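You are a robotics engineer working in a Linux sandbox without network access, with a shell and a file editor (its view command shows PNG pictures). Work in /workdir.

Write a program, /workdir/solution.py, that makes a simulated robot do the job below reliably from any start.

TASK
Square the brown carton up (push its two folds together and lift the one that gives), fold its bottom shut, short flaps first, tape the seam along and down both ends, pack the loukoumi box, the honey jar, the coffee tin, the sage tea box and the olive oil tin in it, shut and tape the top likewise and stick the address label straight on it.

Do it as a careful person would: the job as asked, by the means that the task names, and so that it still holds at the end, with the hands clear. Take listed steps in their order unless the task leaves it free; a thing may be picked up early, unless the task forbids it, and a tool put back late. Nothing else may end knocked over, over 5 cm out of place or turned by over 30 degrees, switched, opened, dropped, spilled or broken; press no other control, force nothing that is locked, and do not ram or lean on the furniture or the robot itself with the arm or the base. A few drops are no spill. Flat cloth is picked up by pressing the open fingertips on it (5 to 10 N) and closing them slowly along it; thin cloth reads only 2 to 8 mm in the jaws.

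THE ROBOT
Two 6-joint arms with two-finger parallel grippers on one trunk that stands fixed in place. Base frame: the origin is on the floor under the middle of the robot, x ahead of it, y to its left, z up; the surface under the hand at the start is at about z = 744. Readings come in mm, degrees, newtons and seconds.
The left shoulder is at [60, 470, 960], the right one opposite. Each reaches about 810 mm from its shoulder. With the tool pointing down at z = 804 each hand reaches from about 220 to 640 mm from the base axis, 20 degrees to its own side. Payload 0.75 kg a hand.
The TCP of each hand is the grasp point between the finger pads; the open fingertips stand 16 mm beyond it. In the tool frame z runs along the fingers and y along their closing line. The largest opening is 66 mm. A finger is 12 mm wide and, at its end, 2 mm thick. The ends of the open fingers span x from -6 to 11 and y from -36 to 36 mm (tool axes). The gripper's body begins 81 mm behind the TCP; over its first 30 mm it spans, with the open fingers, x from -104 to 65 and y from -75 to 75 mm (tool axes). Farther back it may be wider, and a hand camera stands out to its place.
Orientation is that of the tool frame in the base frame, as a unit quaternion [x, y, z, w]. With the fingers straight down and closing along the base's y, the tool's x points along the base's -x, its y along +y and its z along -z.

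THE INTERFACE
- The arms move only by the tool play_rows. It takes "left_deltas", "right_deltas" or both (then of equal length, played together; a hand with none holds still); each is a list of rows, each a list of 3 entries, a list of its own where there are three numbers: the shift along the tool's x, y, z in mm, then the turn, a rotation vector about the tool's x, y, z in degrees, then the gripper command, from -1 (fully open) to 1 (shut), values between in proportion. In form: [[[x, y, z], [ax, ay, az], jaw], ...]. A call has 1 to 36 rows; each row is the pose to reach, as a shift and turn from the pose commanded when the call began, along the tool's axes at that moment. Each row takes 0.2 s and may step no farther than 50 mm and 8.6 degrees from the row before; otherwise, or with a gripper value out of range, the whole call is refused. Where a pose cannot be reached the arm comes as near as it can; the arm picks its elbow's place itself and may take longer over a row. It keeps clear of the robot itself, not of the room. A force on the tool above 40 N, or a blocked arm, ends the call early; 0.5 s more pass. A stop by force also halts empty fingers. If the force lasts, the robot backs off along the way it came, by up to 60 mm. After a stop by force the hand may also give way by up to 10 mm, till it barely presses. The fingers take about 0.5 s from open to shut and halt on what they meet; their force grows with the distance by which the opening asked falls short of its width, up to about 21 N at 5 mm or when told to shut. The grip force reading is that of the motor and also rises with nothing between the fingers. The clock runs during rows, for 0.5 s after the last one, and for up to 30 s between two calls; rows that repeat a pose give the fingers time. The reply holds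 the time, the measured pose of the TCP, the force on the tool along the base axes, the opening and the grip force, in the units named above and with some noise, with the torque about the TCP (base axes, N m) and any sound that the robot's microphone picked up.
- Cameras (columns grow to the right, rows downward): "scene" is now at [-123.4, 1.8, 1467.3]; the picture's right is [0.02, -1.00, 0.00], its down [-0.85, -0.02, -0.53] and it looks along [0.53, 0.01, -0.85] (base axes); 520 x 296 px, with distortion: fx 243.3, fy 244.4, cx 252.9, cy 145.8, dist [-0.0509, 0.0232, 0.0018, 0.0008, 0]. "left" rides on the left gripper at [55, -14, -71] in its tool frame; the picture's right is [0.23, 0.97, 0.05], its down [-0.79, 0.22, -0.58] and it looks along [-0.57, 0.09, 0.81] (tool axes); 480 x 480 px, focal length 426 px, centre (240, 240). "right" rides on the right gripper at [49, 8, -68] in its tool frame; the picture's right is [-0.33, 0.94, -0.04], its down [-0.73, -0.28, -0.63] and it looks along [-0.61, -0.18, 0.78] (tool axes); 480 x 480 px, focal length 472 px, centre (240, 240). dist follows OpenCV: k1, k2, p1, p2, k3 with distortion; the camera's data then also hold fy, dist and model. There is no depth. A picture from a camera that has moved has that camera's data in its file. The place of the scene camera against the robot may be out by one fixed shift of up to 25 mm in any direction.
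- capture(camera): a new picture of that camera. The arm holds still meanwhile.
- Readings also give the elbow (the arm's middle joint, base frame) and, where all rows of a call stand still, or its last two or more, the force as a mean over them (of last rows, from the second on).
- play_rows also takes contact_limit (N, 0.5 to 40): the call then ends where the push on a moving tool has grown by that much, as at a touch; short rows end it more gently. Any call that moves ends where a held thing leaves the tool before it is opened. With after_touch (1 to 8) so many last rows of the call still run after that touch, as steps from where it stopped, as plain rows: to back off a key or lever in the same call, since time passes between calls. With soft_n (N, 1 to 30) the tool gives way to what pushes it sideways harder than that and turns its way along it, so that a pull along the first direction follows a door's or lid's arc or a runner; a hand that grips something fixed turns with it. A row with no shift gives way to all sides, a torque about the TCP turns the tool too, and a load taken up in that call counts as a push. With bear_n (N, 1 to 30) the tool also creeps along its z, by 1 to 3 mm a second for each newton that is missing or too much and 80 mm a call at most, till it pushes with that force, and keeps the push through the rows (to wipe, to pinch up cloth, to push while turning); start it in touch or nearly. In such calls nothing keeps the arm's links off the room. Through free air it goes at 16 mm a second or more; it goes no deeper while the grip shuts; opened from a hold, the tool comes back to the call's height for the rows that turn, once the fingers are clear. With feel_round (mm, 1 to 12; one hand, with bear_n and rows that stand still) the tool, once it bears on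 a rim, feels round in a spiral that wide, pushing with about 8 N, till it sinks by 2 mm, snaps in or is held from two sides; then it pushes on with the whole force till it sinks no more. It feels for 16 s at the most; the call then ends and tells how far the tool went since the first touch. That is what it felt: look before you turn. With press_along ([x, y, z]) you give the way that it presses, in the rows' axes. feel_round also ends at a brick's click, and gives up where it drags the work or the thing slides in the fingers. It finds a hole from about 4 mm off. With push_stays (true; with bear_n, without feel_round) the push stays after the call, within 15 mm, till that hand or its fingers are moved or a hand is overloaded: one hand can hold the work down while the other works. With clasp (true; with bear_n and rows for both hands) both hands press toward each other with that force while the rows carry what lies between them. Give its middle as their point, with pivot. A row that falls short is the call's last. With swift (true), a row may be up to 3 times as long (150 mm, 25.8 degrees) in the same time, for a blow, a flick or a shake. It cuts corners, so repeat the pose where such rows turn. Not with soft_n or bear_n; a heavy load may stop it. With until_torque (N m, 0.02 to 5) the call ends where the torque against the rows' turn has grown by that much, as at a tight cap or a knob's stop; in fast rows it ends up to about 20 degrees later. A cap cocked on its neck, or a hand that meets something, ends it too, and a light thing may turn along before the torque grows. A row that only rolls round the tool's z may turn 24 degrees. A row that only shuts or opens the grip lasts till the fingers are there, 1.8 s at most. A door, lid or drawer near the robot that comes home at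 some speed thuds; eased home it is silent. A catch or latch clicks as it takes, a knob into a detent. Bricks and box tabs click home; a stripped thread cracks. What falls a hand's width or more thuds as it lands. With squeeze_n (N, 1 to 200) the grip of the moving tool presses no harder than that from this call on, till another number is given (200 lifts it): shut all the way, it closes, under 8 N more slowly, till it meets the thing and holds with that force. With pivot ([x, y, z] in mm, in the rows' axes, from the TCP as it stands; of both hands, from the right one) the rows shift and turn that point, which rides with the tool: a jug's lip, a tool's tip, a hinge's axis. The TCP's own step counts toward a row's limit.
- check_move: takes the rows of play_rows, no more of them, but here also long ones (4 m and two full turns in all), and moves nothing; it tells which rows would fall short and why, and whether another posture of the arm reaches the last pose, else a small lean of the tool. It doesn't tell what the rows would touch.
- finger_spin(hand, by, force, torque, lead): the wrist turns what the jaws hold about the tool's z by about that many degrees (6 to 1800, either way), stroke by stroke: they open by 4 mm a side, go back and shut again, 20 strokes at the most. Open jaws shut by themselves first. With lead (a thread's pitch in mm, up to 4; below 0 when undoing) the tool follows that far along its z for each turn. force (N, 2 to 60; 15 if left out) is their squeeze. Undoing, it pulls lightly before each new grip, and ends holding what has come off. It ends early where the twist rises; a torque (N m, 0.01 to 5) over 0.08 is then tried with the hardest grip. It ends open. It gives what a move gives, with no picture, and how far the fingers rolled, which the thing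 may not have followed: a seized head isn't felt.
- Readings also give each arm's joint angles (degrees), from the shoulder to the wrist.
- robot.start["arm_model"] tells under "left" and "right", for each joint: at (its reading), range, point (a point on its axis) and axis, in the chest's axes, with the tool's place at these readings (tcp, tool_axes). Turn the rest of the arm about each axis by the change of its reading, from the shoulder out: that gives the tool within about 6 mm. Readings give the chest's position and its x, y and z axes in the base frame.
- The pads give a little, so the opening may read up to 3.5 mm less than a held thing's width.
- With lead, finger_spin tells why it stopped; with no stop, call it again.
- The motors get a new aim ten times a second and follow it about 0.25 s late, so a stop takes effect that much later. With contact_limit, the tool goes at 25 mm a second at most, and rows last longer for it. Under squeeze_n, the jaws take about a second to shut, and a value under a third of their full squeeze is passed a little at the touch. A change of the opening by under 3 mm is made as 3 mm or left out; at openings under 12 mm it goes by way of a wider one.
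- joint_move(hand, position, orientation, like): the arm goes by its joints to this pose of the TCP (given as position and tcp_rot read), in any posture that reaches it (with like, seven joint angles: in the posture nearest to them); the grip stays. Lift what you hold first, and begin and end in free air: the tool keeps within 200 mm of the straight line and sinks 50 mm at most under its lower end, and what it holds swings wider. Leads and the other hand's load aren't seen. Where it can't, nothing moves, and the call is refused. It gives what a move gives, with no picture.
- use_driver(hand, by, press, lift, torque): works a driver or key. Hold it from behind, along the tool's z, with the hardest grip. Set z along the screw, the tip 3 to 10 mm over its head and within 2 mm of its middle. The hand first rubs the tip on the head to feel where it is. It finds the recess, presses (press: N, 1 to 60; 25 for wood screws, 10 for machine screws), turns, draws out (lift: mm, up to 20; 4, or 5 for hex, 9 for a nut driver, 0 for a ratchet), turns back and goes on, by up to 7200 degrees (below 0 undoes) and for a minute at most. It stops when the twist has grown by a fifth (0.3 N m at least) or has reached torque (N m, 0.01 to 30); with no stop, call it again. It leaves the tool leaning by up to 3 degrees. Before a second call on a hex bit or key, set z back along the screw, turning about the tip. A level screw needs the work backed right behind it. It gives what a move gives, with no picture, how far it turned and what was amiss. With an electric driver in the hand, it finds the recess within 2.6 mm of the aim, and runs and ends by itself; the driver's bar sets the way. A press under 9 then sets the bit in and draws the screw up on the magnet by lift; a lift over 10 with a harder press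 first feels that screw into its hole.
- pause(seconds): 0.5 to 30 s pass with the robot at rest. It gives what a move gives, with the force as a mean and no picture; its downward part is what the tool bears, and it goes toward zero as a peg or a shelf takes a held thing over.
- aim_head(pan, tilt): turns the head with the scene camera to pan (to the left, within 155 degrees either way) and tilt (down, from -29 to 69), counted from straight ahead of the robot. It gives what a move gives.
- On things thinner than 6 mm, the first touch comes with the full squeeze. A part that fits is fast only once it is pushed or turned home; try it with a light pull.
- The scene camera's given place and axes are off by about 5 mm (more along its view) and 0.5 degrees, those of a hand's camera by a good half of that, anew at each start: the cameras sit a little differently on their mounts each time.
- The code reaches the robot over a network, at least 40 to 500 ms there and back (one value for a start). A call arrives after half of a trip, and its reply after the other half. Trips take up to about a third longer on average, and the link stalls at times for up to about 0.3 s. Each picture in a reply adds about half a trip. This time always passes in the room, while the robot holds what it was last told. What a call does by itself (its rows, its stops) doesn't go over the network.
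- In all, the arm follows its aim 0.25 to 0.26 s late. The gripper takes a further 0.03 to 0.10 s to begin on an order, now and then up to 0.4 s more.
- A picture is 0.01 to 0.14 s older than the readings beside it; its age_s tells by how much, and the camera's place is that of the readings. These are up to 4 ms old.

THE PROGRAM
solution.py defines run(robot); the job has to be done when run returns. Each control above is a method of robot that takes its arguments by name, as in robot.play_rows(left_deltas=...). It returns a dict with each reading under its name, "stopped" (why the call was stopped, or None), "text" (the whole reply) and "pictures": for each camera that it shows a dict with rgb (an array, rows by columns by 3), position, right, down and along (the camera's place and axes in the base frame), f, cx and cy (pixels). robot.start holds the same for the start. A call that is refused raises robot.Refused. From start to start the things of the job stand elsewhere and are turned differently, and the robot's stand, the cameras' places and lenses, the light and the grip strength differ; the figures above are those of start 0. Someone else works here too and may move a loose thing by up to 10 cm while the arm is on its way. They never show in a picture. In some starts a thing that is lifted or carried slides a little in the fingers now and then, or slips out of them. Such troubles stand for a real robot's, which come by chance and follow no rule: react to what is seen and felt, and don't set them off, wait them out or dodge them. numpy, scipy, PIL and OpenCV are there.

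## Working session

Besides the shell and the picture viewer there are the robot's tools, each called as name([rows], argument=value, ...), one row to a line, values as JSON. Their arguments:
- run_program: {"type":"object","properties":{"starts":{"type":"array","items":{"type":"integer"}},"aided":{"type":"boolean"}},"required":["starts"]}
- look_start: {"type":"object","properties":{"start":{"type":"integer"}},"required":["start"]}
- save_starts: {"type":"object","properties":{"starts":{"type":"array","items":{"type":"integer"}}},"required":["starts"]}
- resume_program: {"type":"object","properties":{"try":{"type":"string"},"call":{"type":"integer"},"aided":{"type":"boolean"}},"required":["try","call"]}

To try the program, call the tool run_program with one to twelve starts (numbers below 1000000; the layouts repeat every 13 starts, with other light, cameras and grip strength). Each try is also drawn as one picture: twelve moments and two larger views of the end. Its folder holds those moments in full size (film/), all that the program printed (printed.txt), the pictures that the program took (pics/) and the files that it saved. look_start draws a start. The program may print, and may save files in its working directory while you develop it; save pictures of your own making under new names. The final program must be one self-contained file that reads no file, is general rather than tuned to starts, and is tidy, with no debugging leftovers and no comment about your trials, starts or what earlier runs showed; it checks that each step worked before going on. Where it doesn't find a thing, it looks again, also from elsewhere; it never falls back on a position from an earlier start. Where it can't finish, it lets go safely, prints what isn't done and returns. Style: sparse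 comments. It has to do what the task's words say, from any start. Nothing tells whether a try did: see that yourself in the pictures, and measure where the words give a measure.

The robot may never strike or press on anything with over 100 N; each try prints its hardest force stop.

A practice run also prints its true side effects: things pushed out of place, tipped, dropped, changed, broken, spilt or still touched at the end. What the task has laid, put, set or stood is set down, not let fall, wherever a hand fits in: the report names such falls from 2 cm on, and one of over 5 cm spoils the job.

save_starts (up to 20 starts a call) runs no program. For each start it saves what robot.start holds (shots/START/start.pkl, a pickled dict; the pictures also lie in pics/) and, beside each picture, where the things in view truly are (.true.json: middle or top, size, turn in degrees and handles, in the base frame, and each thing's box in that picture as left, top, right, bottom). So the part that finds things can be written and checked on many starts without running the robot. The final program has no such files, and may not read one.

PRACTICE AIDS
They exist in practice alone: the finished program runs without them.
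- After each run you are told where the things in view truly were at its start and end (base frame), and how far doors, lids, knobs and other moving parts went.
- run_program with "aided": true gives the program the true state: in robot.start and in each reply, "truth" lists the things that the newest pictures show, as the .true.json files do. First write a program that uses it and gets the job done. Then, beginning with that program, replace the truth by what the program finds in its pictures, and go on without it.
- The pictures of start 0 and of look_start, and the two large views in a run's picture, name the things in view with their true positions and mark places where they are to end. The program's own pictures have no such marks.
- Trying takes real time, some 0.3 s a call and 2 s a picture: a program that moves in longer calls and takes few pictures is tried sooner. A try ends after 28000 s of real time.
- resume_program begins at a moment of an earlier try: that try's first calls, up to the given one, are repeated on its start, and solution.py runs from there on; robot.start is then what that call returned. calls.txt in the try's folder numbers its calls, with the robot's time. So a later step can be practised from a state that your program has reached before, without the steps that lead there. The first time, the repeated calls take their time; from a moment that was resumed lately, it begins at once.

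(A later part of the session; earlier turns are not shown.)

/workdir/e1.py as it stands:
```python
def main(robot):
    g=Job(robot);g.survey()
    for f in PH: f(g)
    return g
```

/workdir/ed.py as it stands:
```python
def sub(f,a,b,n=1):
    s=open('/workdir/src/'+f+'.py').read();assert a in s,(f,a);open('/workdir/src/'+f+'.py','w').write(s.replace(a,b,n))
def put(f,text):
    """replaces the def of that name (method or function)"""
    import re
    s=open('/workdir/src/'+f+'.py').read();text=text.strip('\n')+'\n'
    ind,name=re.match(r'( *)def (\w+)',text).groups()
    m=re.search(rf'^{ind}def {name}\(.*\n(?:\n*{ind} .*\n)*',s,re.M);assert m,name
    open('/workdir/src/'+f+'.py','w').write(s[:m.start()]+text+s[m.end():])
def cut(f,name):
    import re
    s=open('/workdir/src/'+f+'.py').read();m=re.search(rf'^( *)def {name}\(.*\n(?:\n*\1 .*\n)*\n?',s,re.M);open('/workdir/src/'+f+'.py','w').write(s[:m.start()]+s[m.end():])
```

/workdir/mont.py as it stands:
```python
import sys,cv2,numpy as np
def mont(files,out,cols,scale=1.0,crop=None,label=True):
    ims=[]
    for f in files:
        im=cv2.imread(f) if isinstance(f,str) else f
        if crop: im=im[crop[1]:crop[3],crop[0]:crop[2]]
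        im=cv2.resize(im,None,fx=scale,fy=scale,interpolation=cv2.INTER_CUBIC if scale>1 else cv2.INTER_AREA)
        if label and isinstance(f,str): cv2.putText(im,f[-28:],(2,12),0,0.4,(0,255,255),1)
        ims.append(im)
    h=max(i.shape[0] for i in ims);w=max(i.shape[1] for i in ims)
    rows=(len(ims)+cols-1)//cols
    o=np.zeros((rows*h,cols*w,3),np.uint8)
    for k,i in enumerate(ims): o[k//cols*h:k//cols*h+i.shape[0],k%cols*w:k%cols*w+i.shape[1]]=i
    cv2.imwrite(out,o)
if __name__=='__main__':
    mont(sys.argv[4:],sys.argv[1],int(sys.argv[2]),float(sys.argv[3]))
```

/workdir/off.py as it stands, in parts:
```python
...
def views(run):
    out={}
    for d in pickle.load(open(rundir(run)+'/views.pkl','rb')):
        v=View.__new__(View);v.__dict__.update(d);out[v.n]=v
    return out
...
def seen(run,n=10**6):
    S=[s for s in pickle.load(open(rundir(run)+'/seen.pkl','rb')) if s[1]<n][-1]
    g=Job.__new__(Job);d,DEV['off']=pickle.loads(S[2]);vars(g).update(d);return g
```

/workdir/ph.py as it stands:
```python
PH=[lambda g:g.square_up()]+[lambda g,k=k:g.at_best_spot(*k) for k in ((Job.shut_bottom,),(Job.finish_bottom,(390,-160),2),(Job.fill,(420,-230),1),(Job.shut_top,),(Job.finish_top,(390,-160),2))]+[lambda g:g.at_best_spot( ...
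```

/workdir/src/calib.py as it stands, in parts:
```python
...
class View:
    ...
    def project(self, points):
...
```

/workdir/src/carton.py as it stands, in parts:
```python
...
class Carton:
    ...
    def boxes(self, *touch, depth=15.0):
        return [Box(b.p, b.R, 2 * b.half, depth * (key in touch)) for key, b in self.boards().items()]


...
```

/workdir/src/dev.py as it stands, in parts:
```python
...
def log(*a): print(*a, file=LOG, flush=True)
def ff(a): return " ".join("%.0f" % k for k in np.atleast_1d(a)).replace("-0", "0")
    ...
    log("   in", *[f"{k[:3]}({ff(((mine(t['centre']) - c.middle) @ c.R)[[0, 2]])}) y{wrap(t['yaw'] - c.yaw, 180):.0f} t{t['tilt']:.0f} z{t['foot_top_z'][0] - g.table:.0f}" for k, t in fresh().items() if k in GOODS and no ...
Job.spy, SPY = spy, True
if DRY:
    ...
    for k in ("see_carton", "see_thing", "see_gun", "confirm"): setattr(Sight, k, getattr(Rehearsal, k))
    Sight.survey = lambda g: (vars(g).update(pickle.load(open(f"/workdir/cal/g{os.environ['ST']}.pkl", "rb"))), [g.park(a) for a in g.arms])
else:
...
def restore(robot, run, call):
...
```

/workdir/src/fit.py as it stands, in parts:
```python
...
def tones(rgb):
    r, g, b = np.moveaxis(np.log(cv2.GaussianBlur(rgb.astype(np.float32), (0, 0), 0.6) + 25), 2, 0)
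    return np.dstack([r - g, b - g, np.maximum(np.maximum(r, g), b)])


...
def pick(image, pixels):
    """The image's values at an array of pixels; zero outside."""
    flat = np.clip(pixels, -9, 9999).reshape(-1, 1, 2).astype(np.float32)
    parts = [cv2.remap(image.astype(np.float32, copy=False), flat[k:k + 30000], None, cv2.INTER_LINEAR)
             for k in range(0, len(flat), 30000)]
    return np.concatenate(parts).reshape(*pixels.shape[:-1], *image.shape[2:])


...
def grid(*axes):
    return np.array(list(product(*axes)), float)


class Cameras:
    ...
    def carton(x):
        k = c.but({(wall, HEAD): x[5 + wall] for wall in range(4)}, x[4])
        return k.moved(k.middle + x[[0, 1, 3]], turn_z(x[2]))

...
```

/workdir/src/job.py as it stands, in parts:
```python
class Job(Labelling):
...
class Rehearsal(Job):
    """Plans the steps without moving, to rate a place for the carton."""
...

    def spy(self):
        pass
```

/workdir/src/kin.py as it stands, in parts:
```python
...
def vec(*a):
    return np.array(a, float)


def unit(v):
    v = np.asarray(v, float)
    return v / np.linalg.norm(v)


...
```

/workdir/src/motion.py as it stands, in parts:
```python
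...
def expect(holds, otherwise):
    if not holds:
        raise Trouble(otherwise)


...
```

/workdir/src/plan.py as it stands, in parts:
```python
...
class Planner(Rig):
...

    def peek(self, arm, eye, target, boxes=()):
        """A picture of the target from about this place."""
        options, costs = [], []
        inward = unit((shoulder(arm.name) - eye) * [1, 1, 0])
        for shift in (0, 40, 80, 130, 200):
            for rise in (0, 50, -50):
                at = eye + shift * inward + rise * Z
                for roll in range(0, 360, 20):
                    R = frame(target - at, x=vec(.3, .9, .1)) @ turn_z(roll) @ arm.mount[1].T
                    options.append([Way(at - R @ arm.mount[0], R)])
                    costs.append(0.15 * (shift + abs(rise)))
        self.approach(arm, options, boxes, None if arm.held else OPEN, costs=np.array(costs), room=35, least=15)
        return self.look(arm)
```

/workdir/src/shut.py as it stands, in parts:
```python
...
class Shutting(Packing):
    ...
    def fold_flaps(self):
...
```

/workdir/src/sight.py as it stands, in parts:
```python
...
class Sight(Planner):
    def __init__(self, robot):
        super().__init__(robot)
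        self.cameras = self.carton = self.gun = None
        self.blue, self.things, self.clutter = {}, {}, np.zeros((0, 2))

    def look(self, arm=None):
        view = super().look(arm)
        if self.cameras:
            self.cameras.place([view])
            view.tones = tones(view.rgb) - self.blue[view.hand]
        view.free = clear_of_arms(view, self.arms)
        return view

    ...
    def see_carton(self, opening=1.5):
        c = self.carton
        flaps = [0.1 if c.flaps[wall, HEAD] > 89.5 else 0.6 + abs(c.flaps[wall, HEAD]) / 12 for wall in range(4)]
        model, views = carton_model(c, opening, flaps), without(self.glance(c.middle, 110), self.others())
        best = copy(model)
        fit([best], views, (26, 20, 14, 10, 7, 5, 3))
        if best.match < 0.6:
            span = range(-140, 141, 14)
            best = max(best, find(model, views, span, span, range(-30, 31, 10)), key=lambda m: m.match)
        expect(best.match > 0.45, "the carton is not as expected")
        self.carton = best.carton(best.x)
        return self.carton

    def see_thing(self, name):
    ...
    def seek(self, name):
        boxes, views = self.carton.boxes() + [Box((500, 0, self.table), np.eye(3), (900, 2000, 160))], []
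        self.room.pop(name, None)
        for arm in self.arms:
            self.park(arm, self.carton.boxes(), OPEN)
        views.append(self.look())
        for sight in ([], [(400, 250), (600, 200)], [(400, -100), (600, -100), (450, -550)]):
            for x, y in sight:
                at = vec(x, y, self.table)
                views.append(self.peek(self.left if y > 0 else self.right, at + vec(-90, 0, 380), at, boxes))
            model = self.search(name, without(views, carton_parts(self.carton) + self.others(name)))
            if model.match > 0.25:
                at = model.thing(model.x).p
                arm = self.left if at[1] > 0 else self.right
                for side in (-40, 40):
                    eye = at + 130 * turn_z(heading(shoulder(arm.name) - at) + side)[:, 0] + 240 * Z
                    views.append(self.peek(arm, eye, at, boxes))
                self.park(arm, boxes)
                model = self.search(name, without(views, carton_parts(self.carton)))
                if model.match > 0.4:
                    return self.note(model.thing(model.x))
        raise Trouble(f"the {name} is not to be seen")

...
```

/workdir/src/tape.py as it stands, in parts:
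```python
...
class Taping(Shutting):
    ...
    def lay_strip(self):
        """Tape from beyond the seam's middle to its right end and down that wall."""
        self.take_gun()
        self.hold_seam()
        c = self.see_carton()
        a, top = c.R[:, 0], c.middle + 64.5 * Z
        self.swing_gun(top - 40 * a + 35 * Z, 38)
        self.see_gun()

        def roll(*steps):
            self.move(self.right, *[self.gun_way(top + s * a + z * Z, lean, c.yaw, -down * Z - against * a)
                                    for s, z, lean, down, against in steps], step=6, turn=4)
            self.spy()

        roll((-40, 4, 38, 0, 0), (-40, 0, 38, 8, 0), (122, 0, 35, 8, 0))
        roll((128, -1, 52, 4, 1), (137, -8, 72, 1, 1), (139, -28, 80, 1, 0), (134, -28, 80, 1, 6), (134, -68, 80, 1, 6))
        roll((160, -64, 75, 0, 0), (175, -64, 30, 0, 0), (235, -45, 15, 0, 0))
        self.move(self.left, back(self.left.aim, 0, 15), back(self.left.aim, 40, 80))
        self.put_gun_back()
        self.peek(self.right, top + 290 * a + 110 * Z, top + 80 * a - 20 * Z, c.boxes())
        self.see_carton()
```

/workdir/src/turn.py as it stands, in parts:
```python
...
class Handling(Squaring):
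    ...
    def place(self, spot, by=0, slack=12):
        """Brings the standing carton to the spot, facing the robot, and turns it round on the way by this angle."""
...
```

View /workdir/v/a.png

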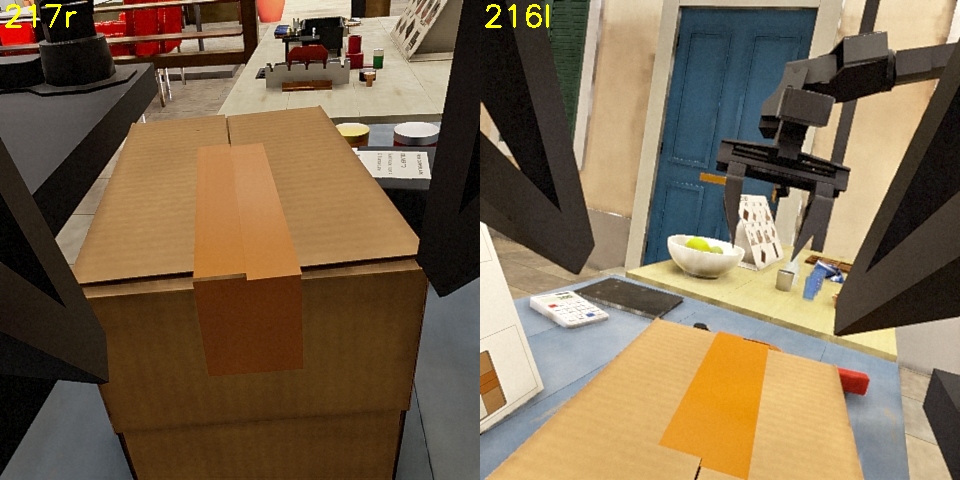

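```bash
cd /workdir && cat > t7.py <<'E'
from off import *
run=sys.argv[1];n=int(sys.argv[2]);g=seen(run,n+1);v=views(run)[n];c=g.carton;T=tones(v.rgb)
path=[(s,52.5) for s in range(-50,115,20)]+[(124,z) for z in range(40,-31,-14)]
for s,z in path:
    P=c.middle+np.array([(s,-z,n) for n in range(-60,61,10)])@c.R.T;t=pick(T,v.project(P));print(s,z,ff(100*t[:,0]),'|',ff(100*t[[1,6,11],1]),'|',ff(100*t[[1,6,11],2]))
E
python3 t7.py 087 217
```

```text
Traceback (most recent call last):
  File "/workdir/t7.py", line 2, in <module>
    run=sys.argv[1];n=int(sys.argv[2]);g=seen(run,n+1);v=views(run)[n];c=g.carton;T=tones(v.rgb)
                                         ~~~~^^^^^^^^^
  File "/workdir/off.py", line 88, in seen
    g=Job.__new__(Job);d,DEV['off']=pickle.loads(S[2]);vars(g).update(d);return g
                                    ~~~~~~~~~~~~^^^^^^
EOFError: Ran out of input
```

```bash
cd /workdir && sed -i "s/g=seen(run,n+1)/g=state('086',154)/" t7.py; python3 t7.py 087 217
```

```text
-50 52.5 31 30 30 30 30 31 32 32 33 32 32 33 32 | -46 -45 -49 | 517 488 516
-30 52.5 30 31 31 31 38 39 38 37 37 31 31 31 32 | -45 -47 -49 | 517 533 519
-10 52.5 31 31 31 30 40 41 38 38 37 32 32 32 32 | -48 -47 -50 | 515 533 517
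10 52.5 30 30 30 30 42 41 37 36 36 32 31 32 32 | -45 -47 -49 | 523 533 519
30 52.5 30 31 31 31 43 41 36 36 35 33 32 32 32 | -47 -46 -50 | 521 533 518
50 52.5 30 30 31 30 43 41 37 37 36 33 31 31 32 | -47 -46 -49 | 525 533 519
70 52.5 31 31 31 31 45 43 42 40 41 31 31 31 31 | -46 -52 -48 | 521 531 520
90 52.5 31 30 32 31 47 46 46 44 44 32 32 32 31 | -47 -63 -48 | 518 529 515
110 52.5 30 28 29 30 48 47 46 45 46 31 32 31 30 | -47 -70 -47 | 522 529 517
124 40 41 36 38 38 59 62 60 58 60 38 36 36 35 | -45 -55 -49 | 428 445 429
124 26 40 39 36 39 59 57 57 60 59 38 36 38 39 | -51 -53 -50 | 435 446 436
124 12 38 35 37 37 55 54 56 61 58 37 35 35 34 | -55 -53 -55 | 443 445 441
124 -2 42 38 39 39 57 58 57 59 57 36 37 36 37 | -52 -53 -54 | 441 448 443
124 -16 41 41 39 39 36 37 38 38 38 36 36 37 36 | -50 -54 -58 | 439 442 446
124 -30 40 36 40 39 38 36 39 38 37 36 36 36 34 | -52 -51 -57 | 439 436 443
```

```bash
cd /workdir && python3 - <<'E'
from ed import *
sub('plan','''    def peek(self, arm, eye, target, boxes=()):
        """A picture of the target from about this place."""''','''    def face(self, arm, eye, target, boxes=()):
        """Points the hand's camera at the target from about this place."""''')
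sub('plan','''room=35, least=15)
        return self.look(arm)''','''room=35, least=15)
        return arm''')
sub('sight','views.append(self.peek(self.left if y > 0 else self.right, at + vec(-90, 0, 380), at, boxes))','views.append(self.look(self.face(self.left if y > 0 else self.right, at + vec(-90, 0, 380), at, boxes)))')
sub('sight','views.append(self.peek(arm, eye, at, boxes))','views.append(self.look(self.face(arm, eye, at, boxes)))')
sub('sight','''        self.carton = best.carton(best.x)
        return self.carton
''','''        self.carton, self.sights = best.carton(best.x), views
        return self.carton

    def contrast(self, patch, around, weights):
        """How much a patch of the carton (in its axes) stood out in the latest pictures."""
        c, found = self.carton, [0]
        for v in self.sights:
            pixels = [v.project(c.middle + points @ c.R.T) for points in (patch, around)]
            normal = c.R @ (np.sign(patch[0]) * (np.ptp(patch, axis=0) == 0))
            seen = [pick(v.tones @ weights, u)[pick(v.free, u) > 0.99] for u in pixels]
            if unit(v.p - c.middle - c.R @ patch[0]) @ normal > 0.25 and all(len(s) > 0.4 * len(u) for s, u in zip(seen, pixels)):
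                found.append(np.median(seen[0]) - np.median(seen[1]))
        return max(found)
''')
sub('sight','self.blue, self.things, self.clutter = {}, {}, np.zeros((0, 2))','self.blue, self.things, self.clutter, self.sights = {}, {}, np.zeros((0, 2)), []')
sub('tape','''        self.peek(self.right, top + 290 * a + 110 * Z, top + 80 * a - 20 * Z, c.boxes())
        self.see_carton()''','''        self.check_strip()

    def check_strip(self):
        c = self.carton
        self.face(self.right, c.middle + c.R @ vec(300, -200, 0), c.middle + c.R @ vec(80, -45, 0), c.boxes())
        self.see_carton()
        patches = [(range(s, s + 40, 3), [-52.5], side * np.arange(5, 11)) for s in (-20, 65) for side in (1, -1)]
        patches.append(([124], range(-22, -8, 2), range(-8, 9, 2)))
        warmth = [self.contrast(grid(s, z, n), grid(s, z, (-62, -54, -46, 46, 54, 62)), [1, -0.5, 0]) for s, z, n in patches]
        self.debug(100 * vec(*warmth))
        expect(min(warmth) > 0.035, "the tape does not lie along the seam and down the end")''')
sub('job','''    def spy(self):
        pass''','''    def check_strip(self):
        pass

    spy = check_strip''')
sub('dev','Job.spy, SPY = spy, True','Job.spy, SPY, Job.debug = spy, True, lambda g, *a: log("   dbg", *[x if isinstance(x, str) else ff(x) for x in a])')
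E
cat > e2.py <<'E'
def main(robot):
    g=restore(robot,'086_start4',371)
    g.fold_flaps();g.lay_strip()
    for f in PH[5:]: f(g)
    return g
E
./mk e2.py; python3 dry.py 4
```

```text
4 FAIL lay_strip > check_strip > contrast AttributeError: 'Job' object has no attribute 'sights'. Did you mean: 'right'?
```

```bash
cd /workdir && python3 - <<'E'
from ed import *
sub('dev','    Sight.survey = lambda','    Taping.check_strip = Rehearsal.check_strip\n    Sight.survey = lambda')
E
./mk e2.py; python3 dry.py 4 && ./mk e1.py
```

```text
4 == 458 end 17s
```

run_program(starts=[10,7,9,2], aided=true)

```text
start 10: the program ran to its end; ended at 161 s after 65 calls; force stops 0; side effects: none; picture: runs/088_start10/film.png
truly, at the start (base frame, mm): loukoumi box middle [347.0, 160.0, 761.0], turned 122.0 degrees; brown carton inside top [454.0, -144.0, 827.0], turned -95.0 degrees; honey jar middle [489.0, 50.0, 773.0], turned -56.0 degrees; coffee tin middle [473.0, 127.0, 780.0], turned 110.0 degrees; sage tea box middle [418.0, 274.0, 780.0], turned 180.0 degrees; olive oil tin middle [611.0, 225.0, 780.0], turned -10.0 degrees; address label middle [663.0, 129.0, 818.0], turned -106.0 degrees; brown carton left bottom flap middle [415.0, -100.0, 752.0], turned to 0.0 degrees (shut 90.0, open 0.0); brown carton front bottom flap middle [407.0, -139.0, 745.0], turned to 0.0 degrees (shut 90.0, open 0.0); brown carton back bottom flap middle [393.0, -299.0, 754.0], turned to 0.0 degrees (shut 90.0, open 0.0); brown carton left wall middle [502.0, -107.0, 752.0], turned to 2.0 degrees (shut 90.0, open 0.0); brown carton back wall middle [484.0, -307.0, 754.0], turned to 178.0 degrees (shut 90.0, open 0.0); brown carton left top flap middle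 [589.0, -115.0, 752.0], turned to 0.0 degrees (shut 90.0, open 0.0); brown carton front top flap middle [589.0, -155.0, 745.0], turned to 0.0 degrees (shut 90.0, open 0.0); brown carton back top flap middle [575.0, -315.0, 754.0], turned to 0.0 degrees (shut 90.0, open 0.0); label feeder middle [688.0, 122.0, 781.0], turned -106.0 degrees
truly, at the end (base frame, mm): brown carton middle [467.0, -132.0, 745.0], turned -96.0 degrees; loukoumi box middle [347.0, 160.0, 761.0], turned 122.0 degrees; brown carton inside top [422.0, -127.0, 827.0], turned -96.0 degrees; honey jar middle [489.0, 50.0, 773.0], turned -56.0 degrees; coffee tin middle [473.0, 127.0, 780.0], turned 110.0 degrees; sage tea box middle [418.0, 274.0, 780.0], turned 180.0 degrees; olive oil tin middle [611.0, 225.0, 780.0], turned -10.0 degrees; address label middle [663.0, 129.0, 818.0], turned -106.0 degrees; brown carton right bottom flap middle [360.0, -322.0, 748.0], turned to -0.0 degrees (shut 90.0, open 0.0); brown carton right wall middle [447.0, -331.0, 748.0], turned to 2.0 degrees (shut 90.0, open 0.0); brown carton back bottom flap middle [360.0, -282.0, 754.0], turned to 0.0 degrees (shut 90.0, open 0.0); notched rail middle [383.0, 711.0, 777.0], turned -26.0 degrees; brown carton back wall middle [451.0, -291.0, 754.0], turned to 178.0 degrees (shut 90.0, open 0.0); notched rail middle [400.0, 744.0, 777.0], turned -26.0 degrees; red tape gun middle [574.0, -521.0, 772.0], turned -11.0 degrees; brown carton right top flap middle [534.0, -339.0, 748.0], turned to -0.0 degrees (shut 90.0, open 0.0)
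truly, parts that move: brown carton left bottom flap turns from 90 (shut) to 0 (open) degrees: 0 at the start, 0 to 0 on the way, 0 at the end; brown carton front bottom flap turns from 90 (shut) to 0 (open) degrees: 0 at the start, 0 to 0 on the way, 0 at the end; brown carton back bottom flap turns from 90 (shut) to 0 (open) degrees: 0 at the start, 0 to 0 on the way, 0 at the end; brown carton left wall turns from 90 (shut) to 0 (open) degrees: 2 at the start, 2 to 2 on the way, 2 at the end; brown carton back wall turns from 90 (shut) to 0 (open) degrees: 178 at the start, 178 to 178 on the way, 178 at the end; brown carton left top flap turns from 90 (shut) to 0 (open) degrees: 0 at the start, 0 to 0 on the way, 0 at the end; brown carton front top flap turns from 90 (shut) to 0 (open) degrees: 0 at the start, 0 to 0 on the way, 0 at the end; brown carton back top flap turns from 90 (shut) to 0 (open) degrees: 0 at the start, 0 to 0 on the way, 0 at the end

start 7: the program ran to its end; ended at 184 s after 65 calls; force stops 0; side effects: none; picture: runs/088_start7/film.png
truly, at the start (base frame, mm): loukoumi box middle [457.0, -18.0, 758.0], turned -104.0 degrees; brown carton inside top [324.0, -199.0, 824.0], turned -94.0 degrees; honey jar middle [342.0, 134.0, 773.0], turned -47.0 degrees; coffee tin middle [450.0, 245.0, 779.0], turned -13.0 degrees; sage tea box middle [356.0, 223.0, 776.0], turned 66.0 degrees; olive oil tin middle [518.0, 182.0, 779.0], turned -124.0 degrees; address label middle [563.0, 23.0, 816.0], turned -103.0 degrees; label feeder middle [588.0, 18.0, 778.0], turned -103.0 degrees; brown carton left bottom flap middle [284.0, -156.0, 749.0], turned to 0.0 degrees (shut 90.0, open 0.0); brown carton left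 wall middle [371.0, -162.0, 749.0], turned to 2.0 degrees (shut 90.0, open 0.0); brown carton front bottom flap middle [277.0, -196.0, 742.0], turned to 0.0 degrees (shut 90.0, open 0.0); brown carton left top flap middle [459.0, -169.0, 749.0], turned to 0.0 degrees (shut 90.0, open 0.0); brown carton front top flap middle [459.0, -209.0, 742.0], turned to 0.0 degrees (shut 90.0, open 0.0); brown carton back bottom flap middle [265.0, -355.0, 752.0], turned to 0.0 degrees (shut 90.0, open 0.0); brown carton back wall middle [356.0, -362.0, 752.0], turned to 178.0 degrees (shut 90.0, open 0.0); brown carton back top flap middle [447.0, -369.0, 752.0], turned to 0.0 degrees (shut 90.0, open 0.0)
truly, at the end (base frame, mm): loukoumi box middle [457.0, -18.0, 758.0], turned -104.0 degrees; brown carton inside top [311.0, -196.0, 824.0], turned -98.0 degrees; honey jar middle [342.0, 134.0, 773.0], turned -47.0 degrees; coffee tin middle [450.0, 245.0, 779.0], turned -13.0 degrees; sage tea box middle [356.0, 223.0, 776.0], turned 66.0 degrees; olive oil tin middle [518.0, 182.0, 779.0], turned -124.0 degrees; address label middle [563.0, 23.0, 816.0], turned -103.0 degrees; red tape gun middle [348.0, -620.0, 769.0], turned 28.0 degrees; brown carton back wall middle [332.0, -361.0, 752.0], turned to 178.0 degrees (shut 90.0, open 0.0); brown carton back top flap middle [423.0, -373.0, 752.0], turned to 0.0 degrees (shut 90.0, open 0.0); brown carton back bottom flap middle [242.0, -348.0, 752.0], turned to 0.0 degrees (shut 90.0, open 0.0); notched rail middle [585.0, 620.0, 771.0], turned -13.0 degrees; notched rail middle [592.0, 652.0, 771.0], turned -13.0 degrees; brown carton front top flap middle [445.0, -215.0, 742.0], turned to 0.0 degrees (shut 90.0, open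 0.0); brown carton front bottom flap middle [264.0, -190.0, 742.0], turned to 0.0 degrees (shut 90.0, open 0.0); wind shield middle [599.0, 685.0, 784.0], turned -13.0 degrees
truly, parts that move: brown carton left bottom flap turns from 90 (shut) to 0 (open) degrees: 0 at the start, 0 to 0 on the way, 0 at the end; brown carton left wall turns from 90 (shut) to 0 (open) degrees: 2 at the start, 2 to 2 on the way, 2 at the end; brown carton front bottom flap turns from 90 (shut) to 0 (open) degrees: 0 at the start, 0 to 0 on the way, 0 at the end; brown carton left top flap turns from 90 (shut) to 0 (open) degrees: 0 at the start, 0 to 0 on the way, 0 at the end; brown carton front top flap turns from 90 (shut) to 0 (open) degrees: 0 at the start, 0 to 0 on the way, 0 at the end; brown carton back bottom flap turns from 90 (shut) to 0 (open) degrees: 0 at the start, 0 to 0 on the way, 0 at the end; brown carton back wall turns from 90 (shut) to 0 (open) degrees: 178 at the start, 178 to 178 on the way, 178 at the end; brown carton back top flap turns from 90 (shut) to 0 (open) degrees: 0 at the start, 0 to 0 on the way, 0 at the end

start 9: the program ran to its end; ended at 172 s after 66 calls; force stops 0; side effects: none; picture: runs/088_start9/film.png
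truly, at the start (base frame, mm): brown carton middle [413.0, -163.0, 732.0], turned -124.0 degrees; loukoumi box middle [318.0, 124.0, 748.0], turned -92.0 degrees; brown carton inside top [375.0, -139.0, 814.0], turned -124.0 degrees; honey jar middle [311.0, 305.0, 764.0], turned -83.0 degrees; coffee tin middle [536.0, 244.0, 764.0], turned 155.0 degrees; sage tea box middle [414.0, 277.0, 767.0], turned 136.0 degrees; olive oil tin middle [404.0, 88.0, 764.0], turned -55.0 degrees; address label middle [573.0, 97.0, 805.0], turned -100.0 degrees; brown carton left wall middle [435.0, -130.0, 739.0], turned to 2.0 degrees (shut 90.0, open 0.0); brown carton left bottom flap middle [362.0, -81.0, 739.0], turned to 0.0 degrees (shut 90.0, open 0.0); brown carton front bottom flap middle [336.0, -113.0, 732.0], turned to 0.0 degrees (shut 90.0, open 0.0); brown carton left top flap middle [508.0, -178.0, 739.0], turned to 0.0 degrees (shut 90.0, open 0.0); brown carton front top flap middle [489.0, -214.0, 732.0], turned to 0.0 degrees (shut 90.0, open 0.0); brown carton back wall middle [324.0, -296.0, 742.0], turned to 178.0 degrees (shut 90.0, open 0.0); brown carton back bottom flap middle [248.0, -246.0, 742.0], turned to 0.0 degrees (shut 90.0, open 0.0); brown carton back top flap middle [400.0, -347.0, 742.0], turned to 0.0 degrees (shut 90.0, open 0.0)
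truly, at the end (base frame, mm): brown carton middle [426.0, -131.0, 732.0], turned -110.0 degrees; loukoumi box middle [318.0, 124.0, 748.0], turned -92.0 degrees; brown carton inside top [384.0, -115.0, 814.0], turned -110.0 degrees; honey jar middle [311.0, 305.0, 764.0], turned -83.0 degrees; coffee tin middle [536.0, 244.0, 764.0], turned 155.0 degrees; sage tea box middle [414.0, 277.0, 767.0], turned 136.0 degrees; olive oil tin middle [404.0, 88.0, 764.0], turned -55.0 degrees; address label middle [573.0, 97.0, 805.0], turned -100.0 degrees; red tape gun middle [433.0, -575.0, 759.0], turned 53.0 degrees; brown carton right wall middle [358.0, -319.0, 735.0], turned to 2.0 degrees (shut 90.0, open 0.0); brown carton right top flap middle [440.0, -349.0, 735.0], turned to -0.0 degrees (shut 90.0, open 0.0); brown carton back wall middle [371.0, -281.0, 742.0], turned to 178.0 degrees (shut 90.0, open 0.0); brown carton back top flap middle [457.0, -312.0, 742.0], turned to 0.0 degrees (shut 90.0, open 0.0); brown carton back bottom flap middle [286.0, -250.0, 742.0], turned to 0.0 degrees (shut 90.0, open 0.0); notched rail middle [487.0, 734.0, 762.0], turned -6.0 degrees; notched rail middle [491.0, 769.0, 762.0], turned -6.0 degrees
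truly, parts that move: brown carton left wall turns from 90 (shut) to 0 (open) degrees: 2 at the start, 2 to 2 on the way, 2 at the end; brown carton left bottom flap turns from 90 (shut) to 0 (open) degrees: 0 at the start, 0 to 0 on the way, 0 at the end; brown carton front bottom flap turns from 90 (shut) to 0 (open) degrees: 0 at the start, 0 to 0 on the way, 0 at the end; brown carton left top flap turns from 90 (shut) to 0 (open) degrees: 0 at the start, 0 to 0 on the way, 0 at the end; brown carton front top flap turns from 90 (shut) to 0 (open) degrees: 0 at the start, 0 to 0 on the way, 0 at the end; brown carton back wall turns from 90 (shut) to 0 (open) degrees: 178 at the start, 178 to 178 on the way, 178 at the end; brown carton back bottom flap turns from 90 (shut) to 0 (open) degrees: 0 at the start, 0 to 0 on the way, 0 at the end; brown carton back top flap turns from 90 (shut) to 0 (open) degrees: 0 at the start, 0 to 0 on the way, 0 at the end

start 2: the program ran to its end; ended at 194 s after 66 calls; force stops 0; side effects: none; picture: runs/088_start2/film.png
truly, at the start (base frame, mm): loukoumi box middle [449.0, 97.0, 759.0], turned 67.0 degrees; brown carton inside top [385.0, -204.0, 827.0], turned -77.0 degrees; honey jar middle [397.0, 288.0, 777.0], turned 61.0 degrees; coffee tin middle [449.0, 226.0, 778.0], turned 116.0 degrees; sage tea box middle [521.0, 31.0, 776.0], turned -22.0 degrees; olive oil tin middle [603.0, 247.0, 778.0], turned -44.0 degrees; address label middle [540.0, 130.0, 819.0], turned -85.0 degrees; wind shield middle [426.0, 755.0, 789.0], turned 6.0 degrees; notched rail middle [434.0, 735.0, 775.0], turned 4.0 degrees; notched rail middle [437.0, 700.0, 775.0], turned 4.0 degrees; slotted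 rack middle [429.0, 721.0, 753.0], turned 6.0 degrees; brown carton left bottom flap middle [334.0, -175.0, 752.0], turned to 0.0 degrees (shut 90.0, open 0.0); brown carton front bottom flap middle [339.0, -215.0, 745.0], turned to 0.0 degrees (shut 90.0, open 0.0); brown carton left wall middle [419.0, -154.0, 752.0], turned to 2.0 degrees (shut 90.0, open 0.0); brown carton back bottom flap middle [377.0, -370.0, 755.0], turned to 0.0 degrees (shut 90.0, open 0.0); brown carton left top flap middle [504.0, -134.0, 752.0], turned to 0.0 degrees (shut 90.0, open 0.0)
truly, at the end (base frame, mm): brown carton middle [406.0, -155.0, 745.0], turned -85.0 degrees; loukoumi box middle [449.0, 97.0, 759.0], turned 67.0 degrees; brown carton inside top [362.0, -159.0, 827.0], turned -85.0 degrees; honey jar middle [397.0, 288.0, 777.0], turned 61.0 degrees; coffee tin middle [449.0, 226.0, 778.0], turned 116.0 degrees; sage tea box middle [521.0, 31.0, 776.0], turned -22.0 degrees; olive oil tin middle [603.0, 247.0, 778.0], turned -44.0 degrees; address label middle [540.0, 130.0, 819.0], turned -85.0 degrees; brown carton right bottom flap middle [338.0, -362.0, 748.0], turned to -0.0 degrees (shut 90.0, open 0.0); brown carton back bottom flap middle [330.0, -322.0, 755.0], turned to 0.0 degrees (shut 90.0, open 0.0); brown carton right wall middle [425.0, -354.0, 748.0], turned to 2.0 degrees (shut 90.0, open 0.0); brown carton back wall middle [421.0, -314.0, 755.0], turned to 178.0 degrees (shut 90.0, open 0.0); notched rail middle [437.0, 700.0, 775.0], turned 4.0 degrees; brown carton back top flap middle [512.0, -306.0, 755.0], turned to 0.0 degrees (shut 90.0, open 0.0); notched rail middle [434.0, 735.0, 775.0], turned 4.0 degrees; wind shield middle [426.0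, 755.0, 789.0], turned 6.0 degrees
truly, parts that move: brown carton left bottom flap turns from 90 (shut) to 0 (open) degrees: 0 at the start, 0 to 0 on the way, 0 at the end; brown carton front bottom flap turns from 90 (shut) to 0 (open) degrees: 0 at the start, 0 to 0 on the way, 0 at the end; brown carton left wall turns from 90 (shut) to 0 (open) degrees: 2 at the start, 2 to 2 on the way, 2 at the end; brown carton back bottom flap turns from 90 (shut) to 0 (open) degrees: 0 at the start, 0 to 0 on the way, 0 at the end; brown carton left top flap turns from 90 (shut) to 0 (open) degrees: 0 at the start, 0 to 0 on the way, 0 at the end; brown carton back wall turns from 90 (shut) to 0 (open) degrees: 178 at the start, 178 to 178 on the way, 178 at the end; brown carton front top flap turns from 90 (shut) to 0 (open) degrees: 0 at the start, 0 to 0 on the way, 0 at the end; brown carton back top flap turns from 90 (shut) to 0 (open) degrees: 0 at the start, 0 to 0 on the way, 0 at the end
```

```bash
cd /workdir; for s in 10 7 9 2; do echo "#### $s"; ./lc last:$s | tail -9; done
```

```text
#### 10
== 0 survey 0s
 found 7 off -1 1 2 worst 0 1 1 C (-1 0 0) y-0.1 o0 H[0 0 0 0]
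== 61 square_up 110s
== 61 drag 112s
 C 65 (459 -210 752) y-96 t0 o2 H[2 0 0 0] 0.81/345 err (0 0 0) y-0.3 o-0 H[nan nan 0 nan]
#### 7
== 0 survey 0s
 found 7 off 3 5 4 worst 1 1 1 C (0 -1 0) y-0.0 o0 H[0 0 0 0]
== 61 square_up 117s
== 61 drag 136s
 C 65 (353 -279 751) y-97 t0 o2 H[2 1 0 0] 0.83/406 err (2 -1 0) y-0.2 o0 H[2 nan 0 nan]
#### 9
== 0 survey 0s
 found 7 off 4 2 0 worst 1 1 3 C (-1 0 1) y-0.0 o0 H[0 0 0 0]
== 61 square_up 122s
== 61 drag 125s
 C 66 (403 -205 738) y-110 t0 o2 H[1 0 0 0] 0.93/293 err (1 -1 1) y-0.1 o0 H[nan nan 0 nan]
#### 2
== 0 survey 0s
 found 7 off 7 2 4 worst 1 1 1 C (-1 -1 1) y-0.2 o0 H[0 0 0 0]
== 62 square_up 130s
== 62 drag 132s
 C 66 (420 -234 755) y-85 t0 o2 H[0 0 0 0] 0.67/369 err (-1 -1 1) y-0.1 o0 H[nan nan 0 nan]
```

```bash
cd /workdir && wc -l src/*.py ph.py e1.py e2.py && for s in 10 7 9 2; do ./lg 088:$s | tail -3 | cut -c1-400; done
```

```text
   157 src/calib.py
    91 src/carton.py
   157 src/dev.py
    96 src/dev0.py
   276 src/fit.py
   139 src/job.py
   141 src/kin.py
    73 src/label.py
   205 src/motion.py
   155 src/pack.py
   215 src/plan.py
    91 src/shut.py
   238 src/sight.py
   103 src/square.py
   110 src/tape.py
   116 src/turn.py
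     1 ph.py
     4 e1.py
     5 e2.py
  2373 total
65 pic scene
 C 65 (459 -210 752) y-96 t0 o2 H[2 0 0 0] 0.81/345 err (0 0 0) y-0.3 o-0 H[nan nan 0 nan]
FAIL square_up > state _pickle.PicklingError: Can't pickle <class '<run_path>.View'>: import of module '<run_path>' failed
65 pic scene
 C 65 (353 -279 751) y-97 t0 o2 H[2 1 0 0] 0.83/406 err (2 -1 0) y-0.2 o0 H[2 nan 0 nan]
FAIL square_up > state _pickle.PicklingError: Can't pickle <class '<run_path>.View'>: import of module '<run_path>' failed
66 pic scene
 C 66 (403 -205 738) y-110 t0 o2 H[1 0 0 0] 0.93/293 err (1 -1 1) y-0.1 o0 H[nan nan 0 nan]
FAIL square_up > state _pickle.PicklingError: Can't pickle <class '<run_path>.View'>: import of module '<run_path>' failed
66 pic scene
 C 66 (420 -234 755) y-85 t0 o2 H[0 0 0 0] 0.67/369 err (-1 -1 1) y-0.1 o0 H[nan nan 0 nan]
FAIL square_up > state _pickle.PicklingError: Can't pickle <class '<run_path>.View'>: import of module '<run_path>' failed
```

```bash
cd /workdir && cat src/job.py ph.py e1.py e2.py mk lg lc
```

```text
class Job(Labelling):
    def best_place(self, places, steps, fair, patience=40):
        """Of these places, each with a cost, the one at which the steps can be done best."""
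        found = []
        for cost, place in sorted(places, key=lambda place: place[0])[:10 * patience]:
            if len(found) >= patience or any(merit > fair - cost for merit, _ in found):
                break
            with suppress(Trouble):
                rehearsal = Rehearsal(self, self.carton)
                steps(rehearsal, place)
                found.append((rehearsal.merit - cost, place))
        expect(found, "there is no room to work on the carton")
        self.rating = max(found, key=lambda f: f[0])
        return self.rating[1]

    def free_slide(self, goal):
        """Whether the carton can be slid there without meeting anything."""
        c = self.carton
        rim = np.vstack([b.p + (grid((-1, -.5, 0, .5, 1), (-1, 0, 1), [0]) * b.half) @ b.R.T for b in c.boxes()]) - c.middle
        path = np.array([c.middle + t * (goal.middle - c.middle) + rim @ turn_z(t * wrap(goal.yaw - c.yaw)).T
                         for t in np.linspace(0, 1, 5)])
        gaps = np.array([distance(path, [b]).min(1) for b in self.obstacles() if b is not PLATFORM])
        return (gaps >= np.minimum(gaps[:, :1] - 1, 15)).all() and path[-1, :, 0].min() > 165

    def place_for_squaring(self):
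        c, places = self.carton, []
        for dx, dy, yaw in product(range(-140, 141, 20), range(-120, 121, 20), (c.yaw, -84, -93, -102)):
            k = c.moved(c.middle + vec(dx, dy, 0), turn_z(yaw - c.yaw))
            stretch = norm(k.p - 120 * k.R[:, 0] - shoulder("left"))
            if stretch < 740 and all(self.table_at(k.p + k.R @ vec(s, -55, 0)) > 8 for s in (-130, 80, 290)) and self.free_slide(k):
                away = np.hypot(dx, dy) + 3 * abs(yaw - c.yaw)
                places.append((1.5 * (away > 0) + 0.015 * away + 0.05 * max(stretch - 660, 0) + 0.1 * abs(yaw + 92), k))

        def steps(job, place):
            job.carton = place
            job.unfold()
            job.lock()

        return self.best_place(places, steps, -11)

    def at_best_spot(self, steps, near=(390, -160), patience=4):
        """Does the steps at the spot for the standing carton where they go best."""
        spots = []
        for x, y in product(range(340, 541, 25), range(-100, -301, -25)):
            p = vec(x, y, self.table + 30)
            room, edge = distance(p, sum(self.room.values(), [])), self.table_at(p)
            if edge > 95:
                spots.append((0.05 * norm(p[:2] - near) + 0.3 * max(180 - room, 0) + 0.15 * max(145 - edge, 0), p))
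        steps(self, self.best_place(spots, steps, 0, patience))

    def square_up(self):
        goal = self.place_for_squaring()
        for _ in range(3):
            if norm(goal.middle - self.carton.middle) > 7 or abs(goal.yaw - self.carton.yaw) > 2.5:
                self.drag(goal)
        self.unfold()
        self.lock()

    def shut_bottom(self, spot):
        self.stand_up(spot)
        self.hold_square()
        self.let_go_of_flap()
        self.fold_flaps()
        self.place(spot, slack=45)
        self.lay_strip()

    def finish_bottom(self, spot):
        self.place(spot, 180)
        self.lay_strip()
        self.lay_over()

    def fill(self, spot):
        self.stand_up(spot)
        self.let_go_of_flap()
        for name in GOODS:
            self.pack(name)
            if name == "loukoumi box":
                self.make_room()

    def shut_top(self, spot):
        self.place(spot)
        self.fold_flaps()
        self.place(spot, slack=45)
        self.lay_strip()

    def finish_top(self, spot):
        self.place(spot, 180)
        self.lay_strip()

    def address(self, spot):
        self.place(spot)
        self.lay_label(self.take_label())


class Rehearsal(Job):
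    """Plans the steps without moving, to rate a place for the carton."""

    def __init__(self, job, carton):
        vars(self).update(vars(job), carton=carton, room=dict(job.room), things=dict(job.things), merit=0.0, ratings={})
        self.left, self.right = self.arms = copy(job.left), copy(job.right)
        for arm in self.arms:
            self.travel(arm, arm.solve(vec(330, 480 * arm.side, 1040), DOWN))

    def choose(self, *args, **how):
        ways, q = super().choose(*args, **how)
        self.ratings[tuple(q[0])] = self.rating[0]
        return ways, q

    def travel(self, arm, goal, boxes=(), jaw=None, pace=1.0):
        self.merit += self.ratings.get(tuple(goal), 0)
        _, _, p, R = chain(arm.name, goal)
        self.play({arm: [(Way(p + arm.trim[6:9], R, arm.aim.jaw if jaw is None else jaw), goal, arm.trail, (p, R))]}, {})

    def play(self, rows, options):
        for arm, r in rows.items():
            arm.aim, arm.aim_q, arm.trail, arm.sent = r[-1]
            arm.p, arm.R, arm.width = arm.aim.p, arm.aim.R, 33 * (1 - arm.aim.jaw)

    def grasp(self, arm, *args):
        self.jaws(arm, SHUT)

    def see_carton(self, *args, **how):
        return self.carton

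    def see_thing(self, name):
        return self.note(self.things[name])

    def confirm(self, *args):
        return np.zeros(3)

    def see_gun(self):
        self.hang_gun(*self.gun)

    def check_strip(self):
        pass

    spy = check_strip
PH=[lambda g:g.square_up()]+[lambda g,k=k:g.at_best_spot(*k) for k in ((Job.shut_bottom,),(Job.finish_bottom,(390,-160),2),(Job.fill,(420,-230),1),(Job.shut_top,),(Job.finish_top,(390,-160),2))]+[lambda g:g.at_best_spot(Job.address,g.carton.middle[:2])]
def main(robot):
    g=Job(robot);g.survey()
    for f in PH: f(g)
    return g
def main(robot):
    g=restore(robot,'086_start4',371)
    g.fold_flaps();g.lay_strip()
    for f in PH[5:]: f(g)
    return g
#!/bin/bash
cd /workdir; cat src/{kin,calib,motion,plan,carton,fit,sight,square,turn,pack,shut,tape,label,job,dev}.py ph.py "$@" > solution.py; python3 -m py_compile solution.py
#!/bin/bash
cd /workdir; d=$(python3 -c "from sheet import rundir;print(rundir('${1:-last}'))"); sed -E 's/\. /  /g; s/\.\]/]/g; s/ +/ /g; s/\[ /[/g' $d/log.txt
#!/bin/bash
/workdir/lg $1 | grep -v -e pic -e chose -e '^[0-9]* [lr] p ' | grep -v -e TROUBLE.*Trouble -e '== .*at_best' | cut -c1-150
```

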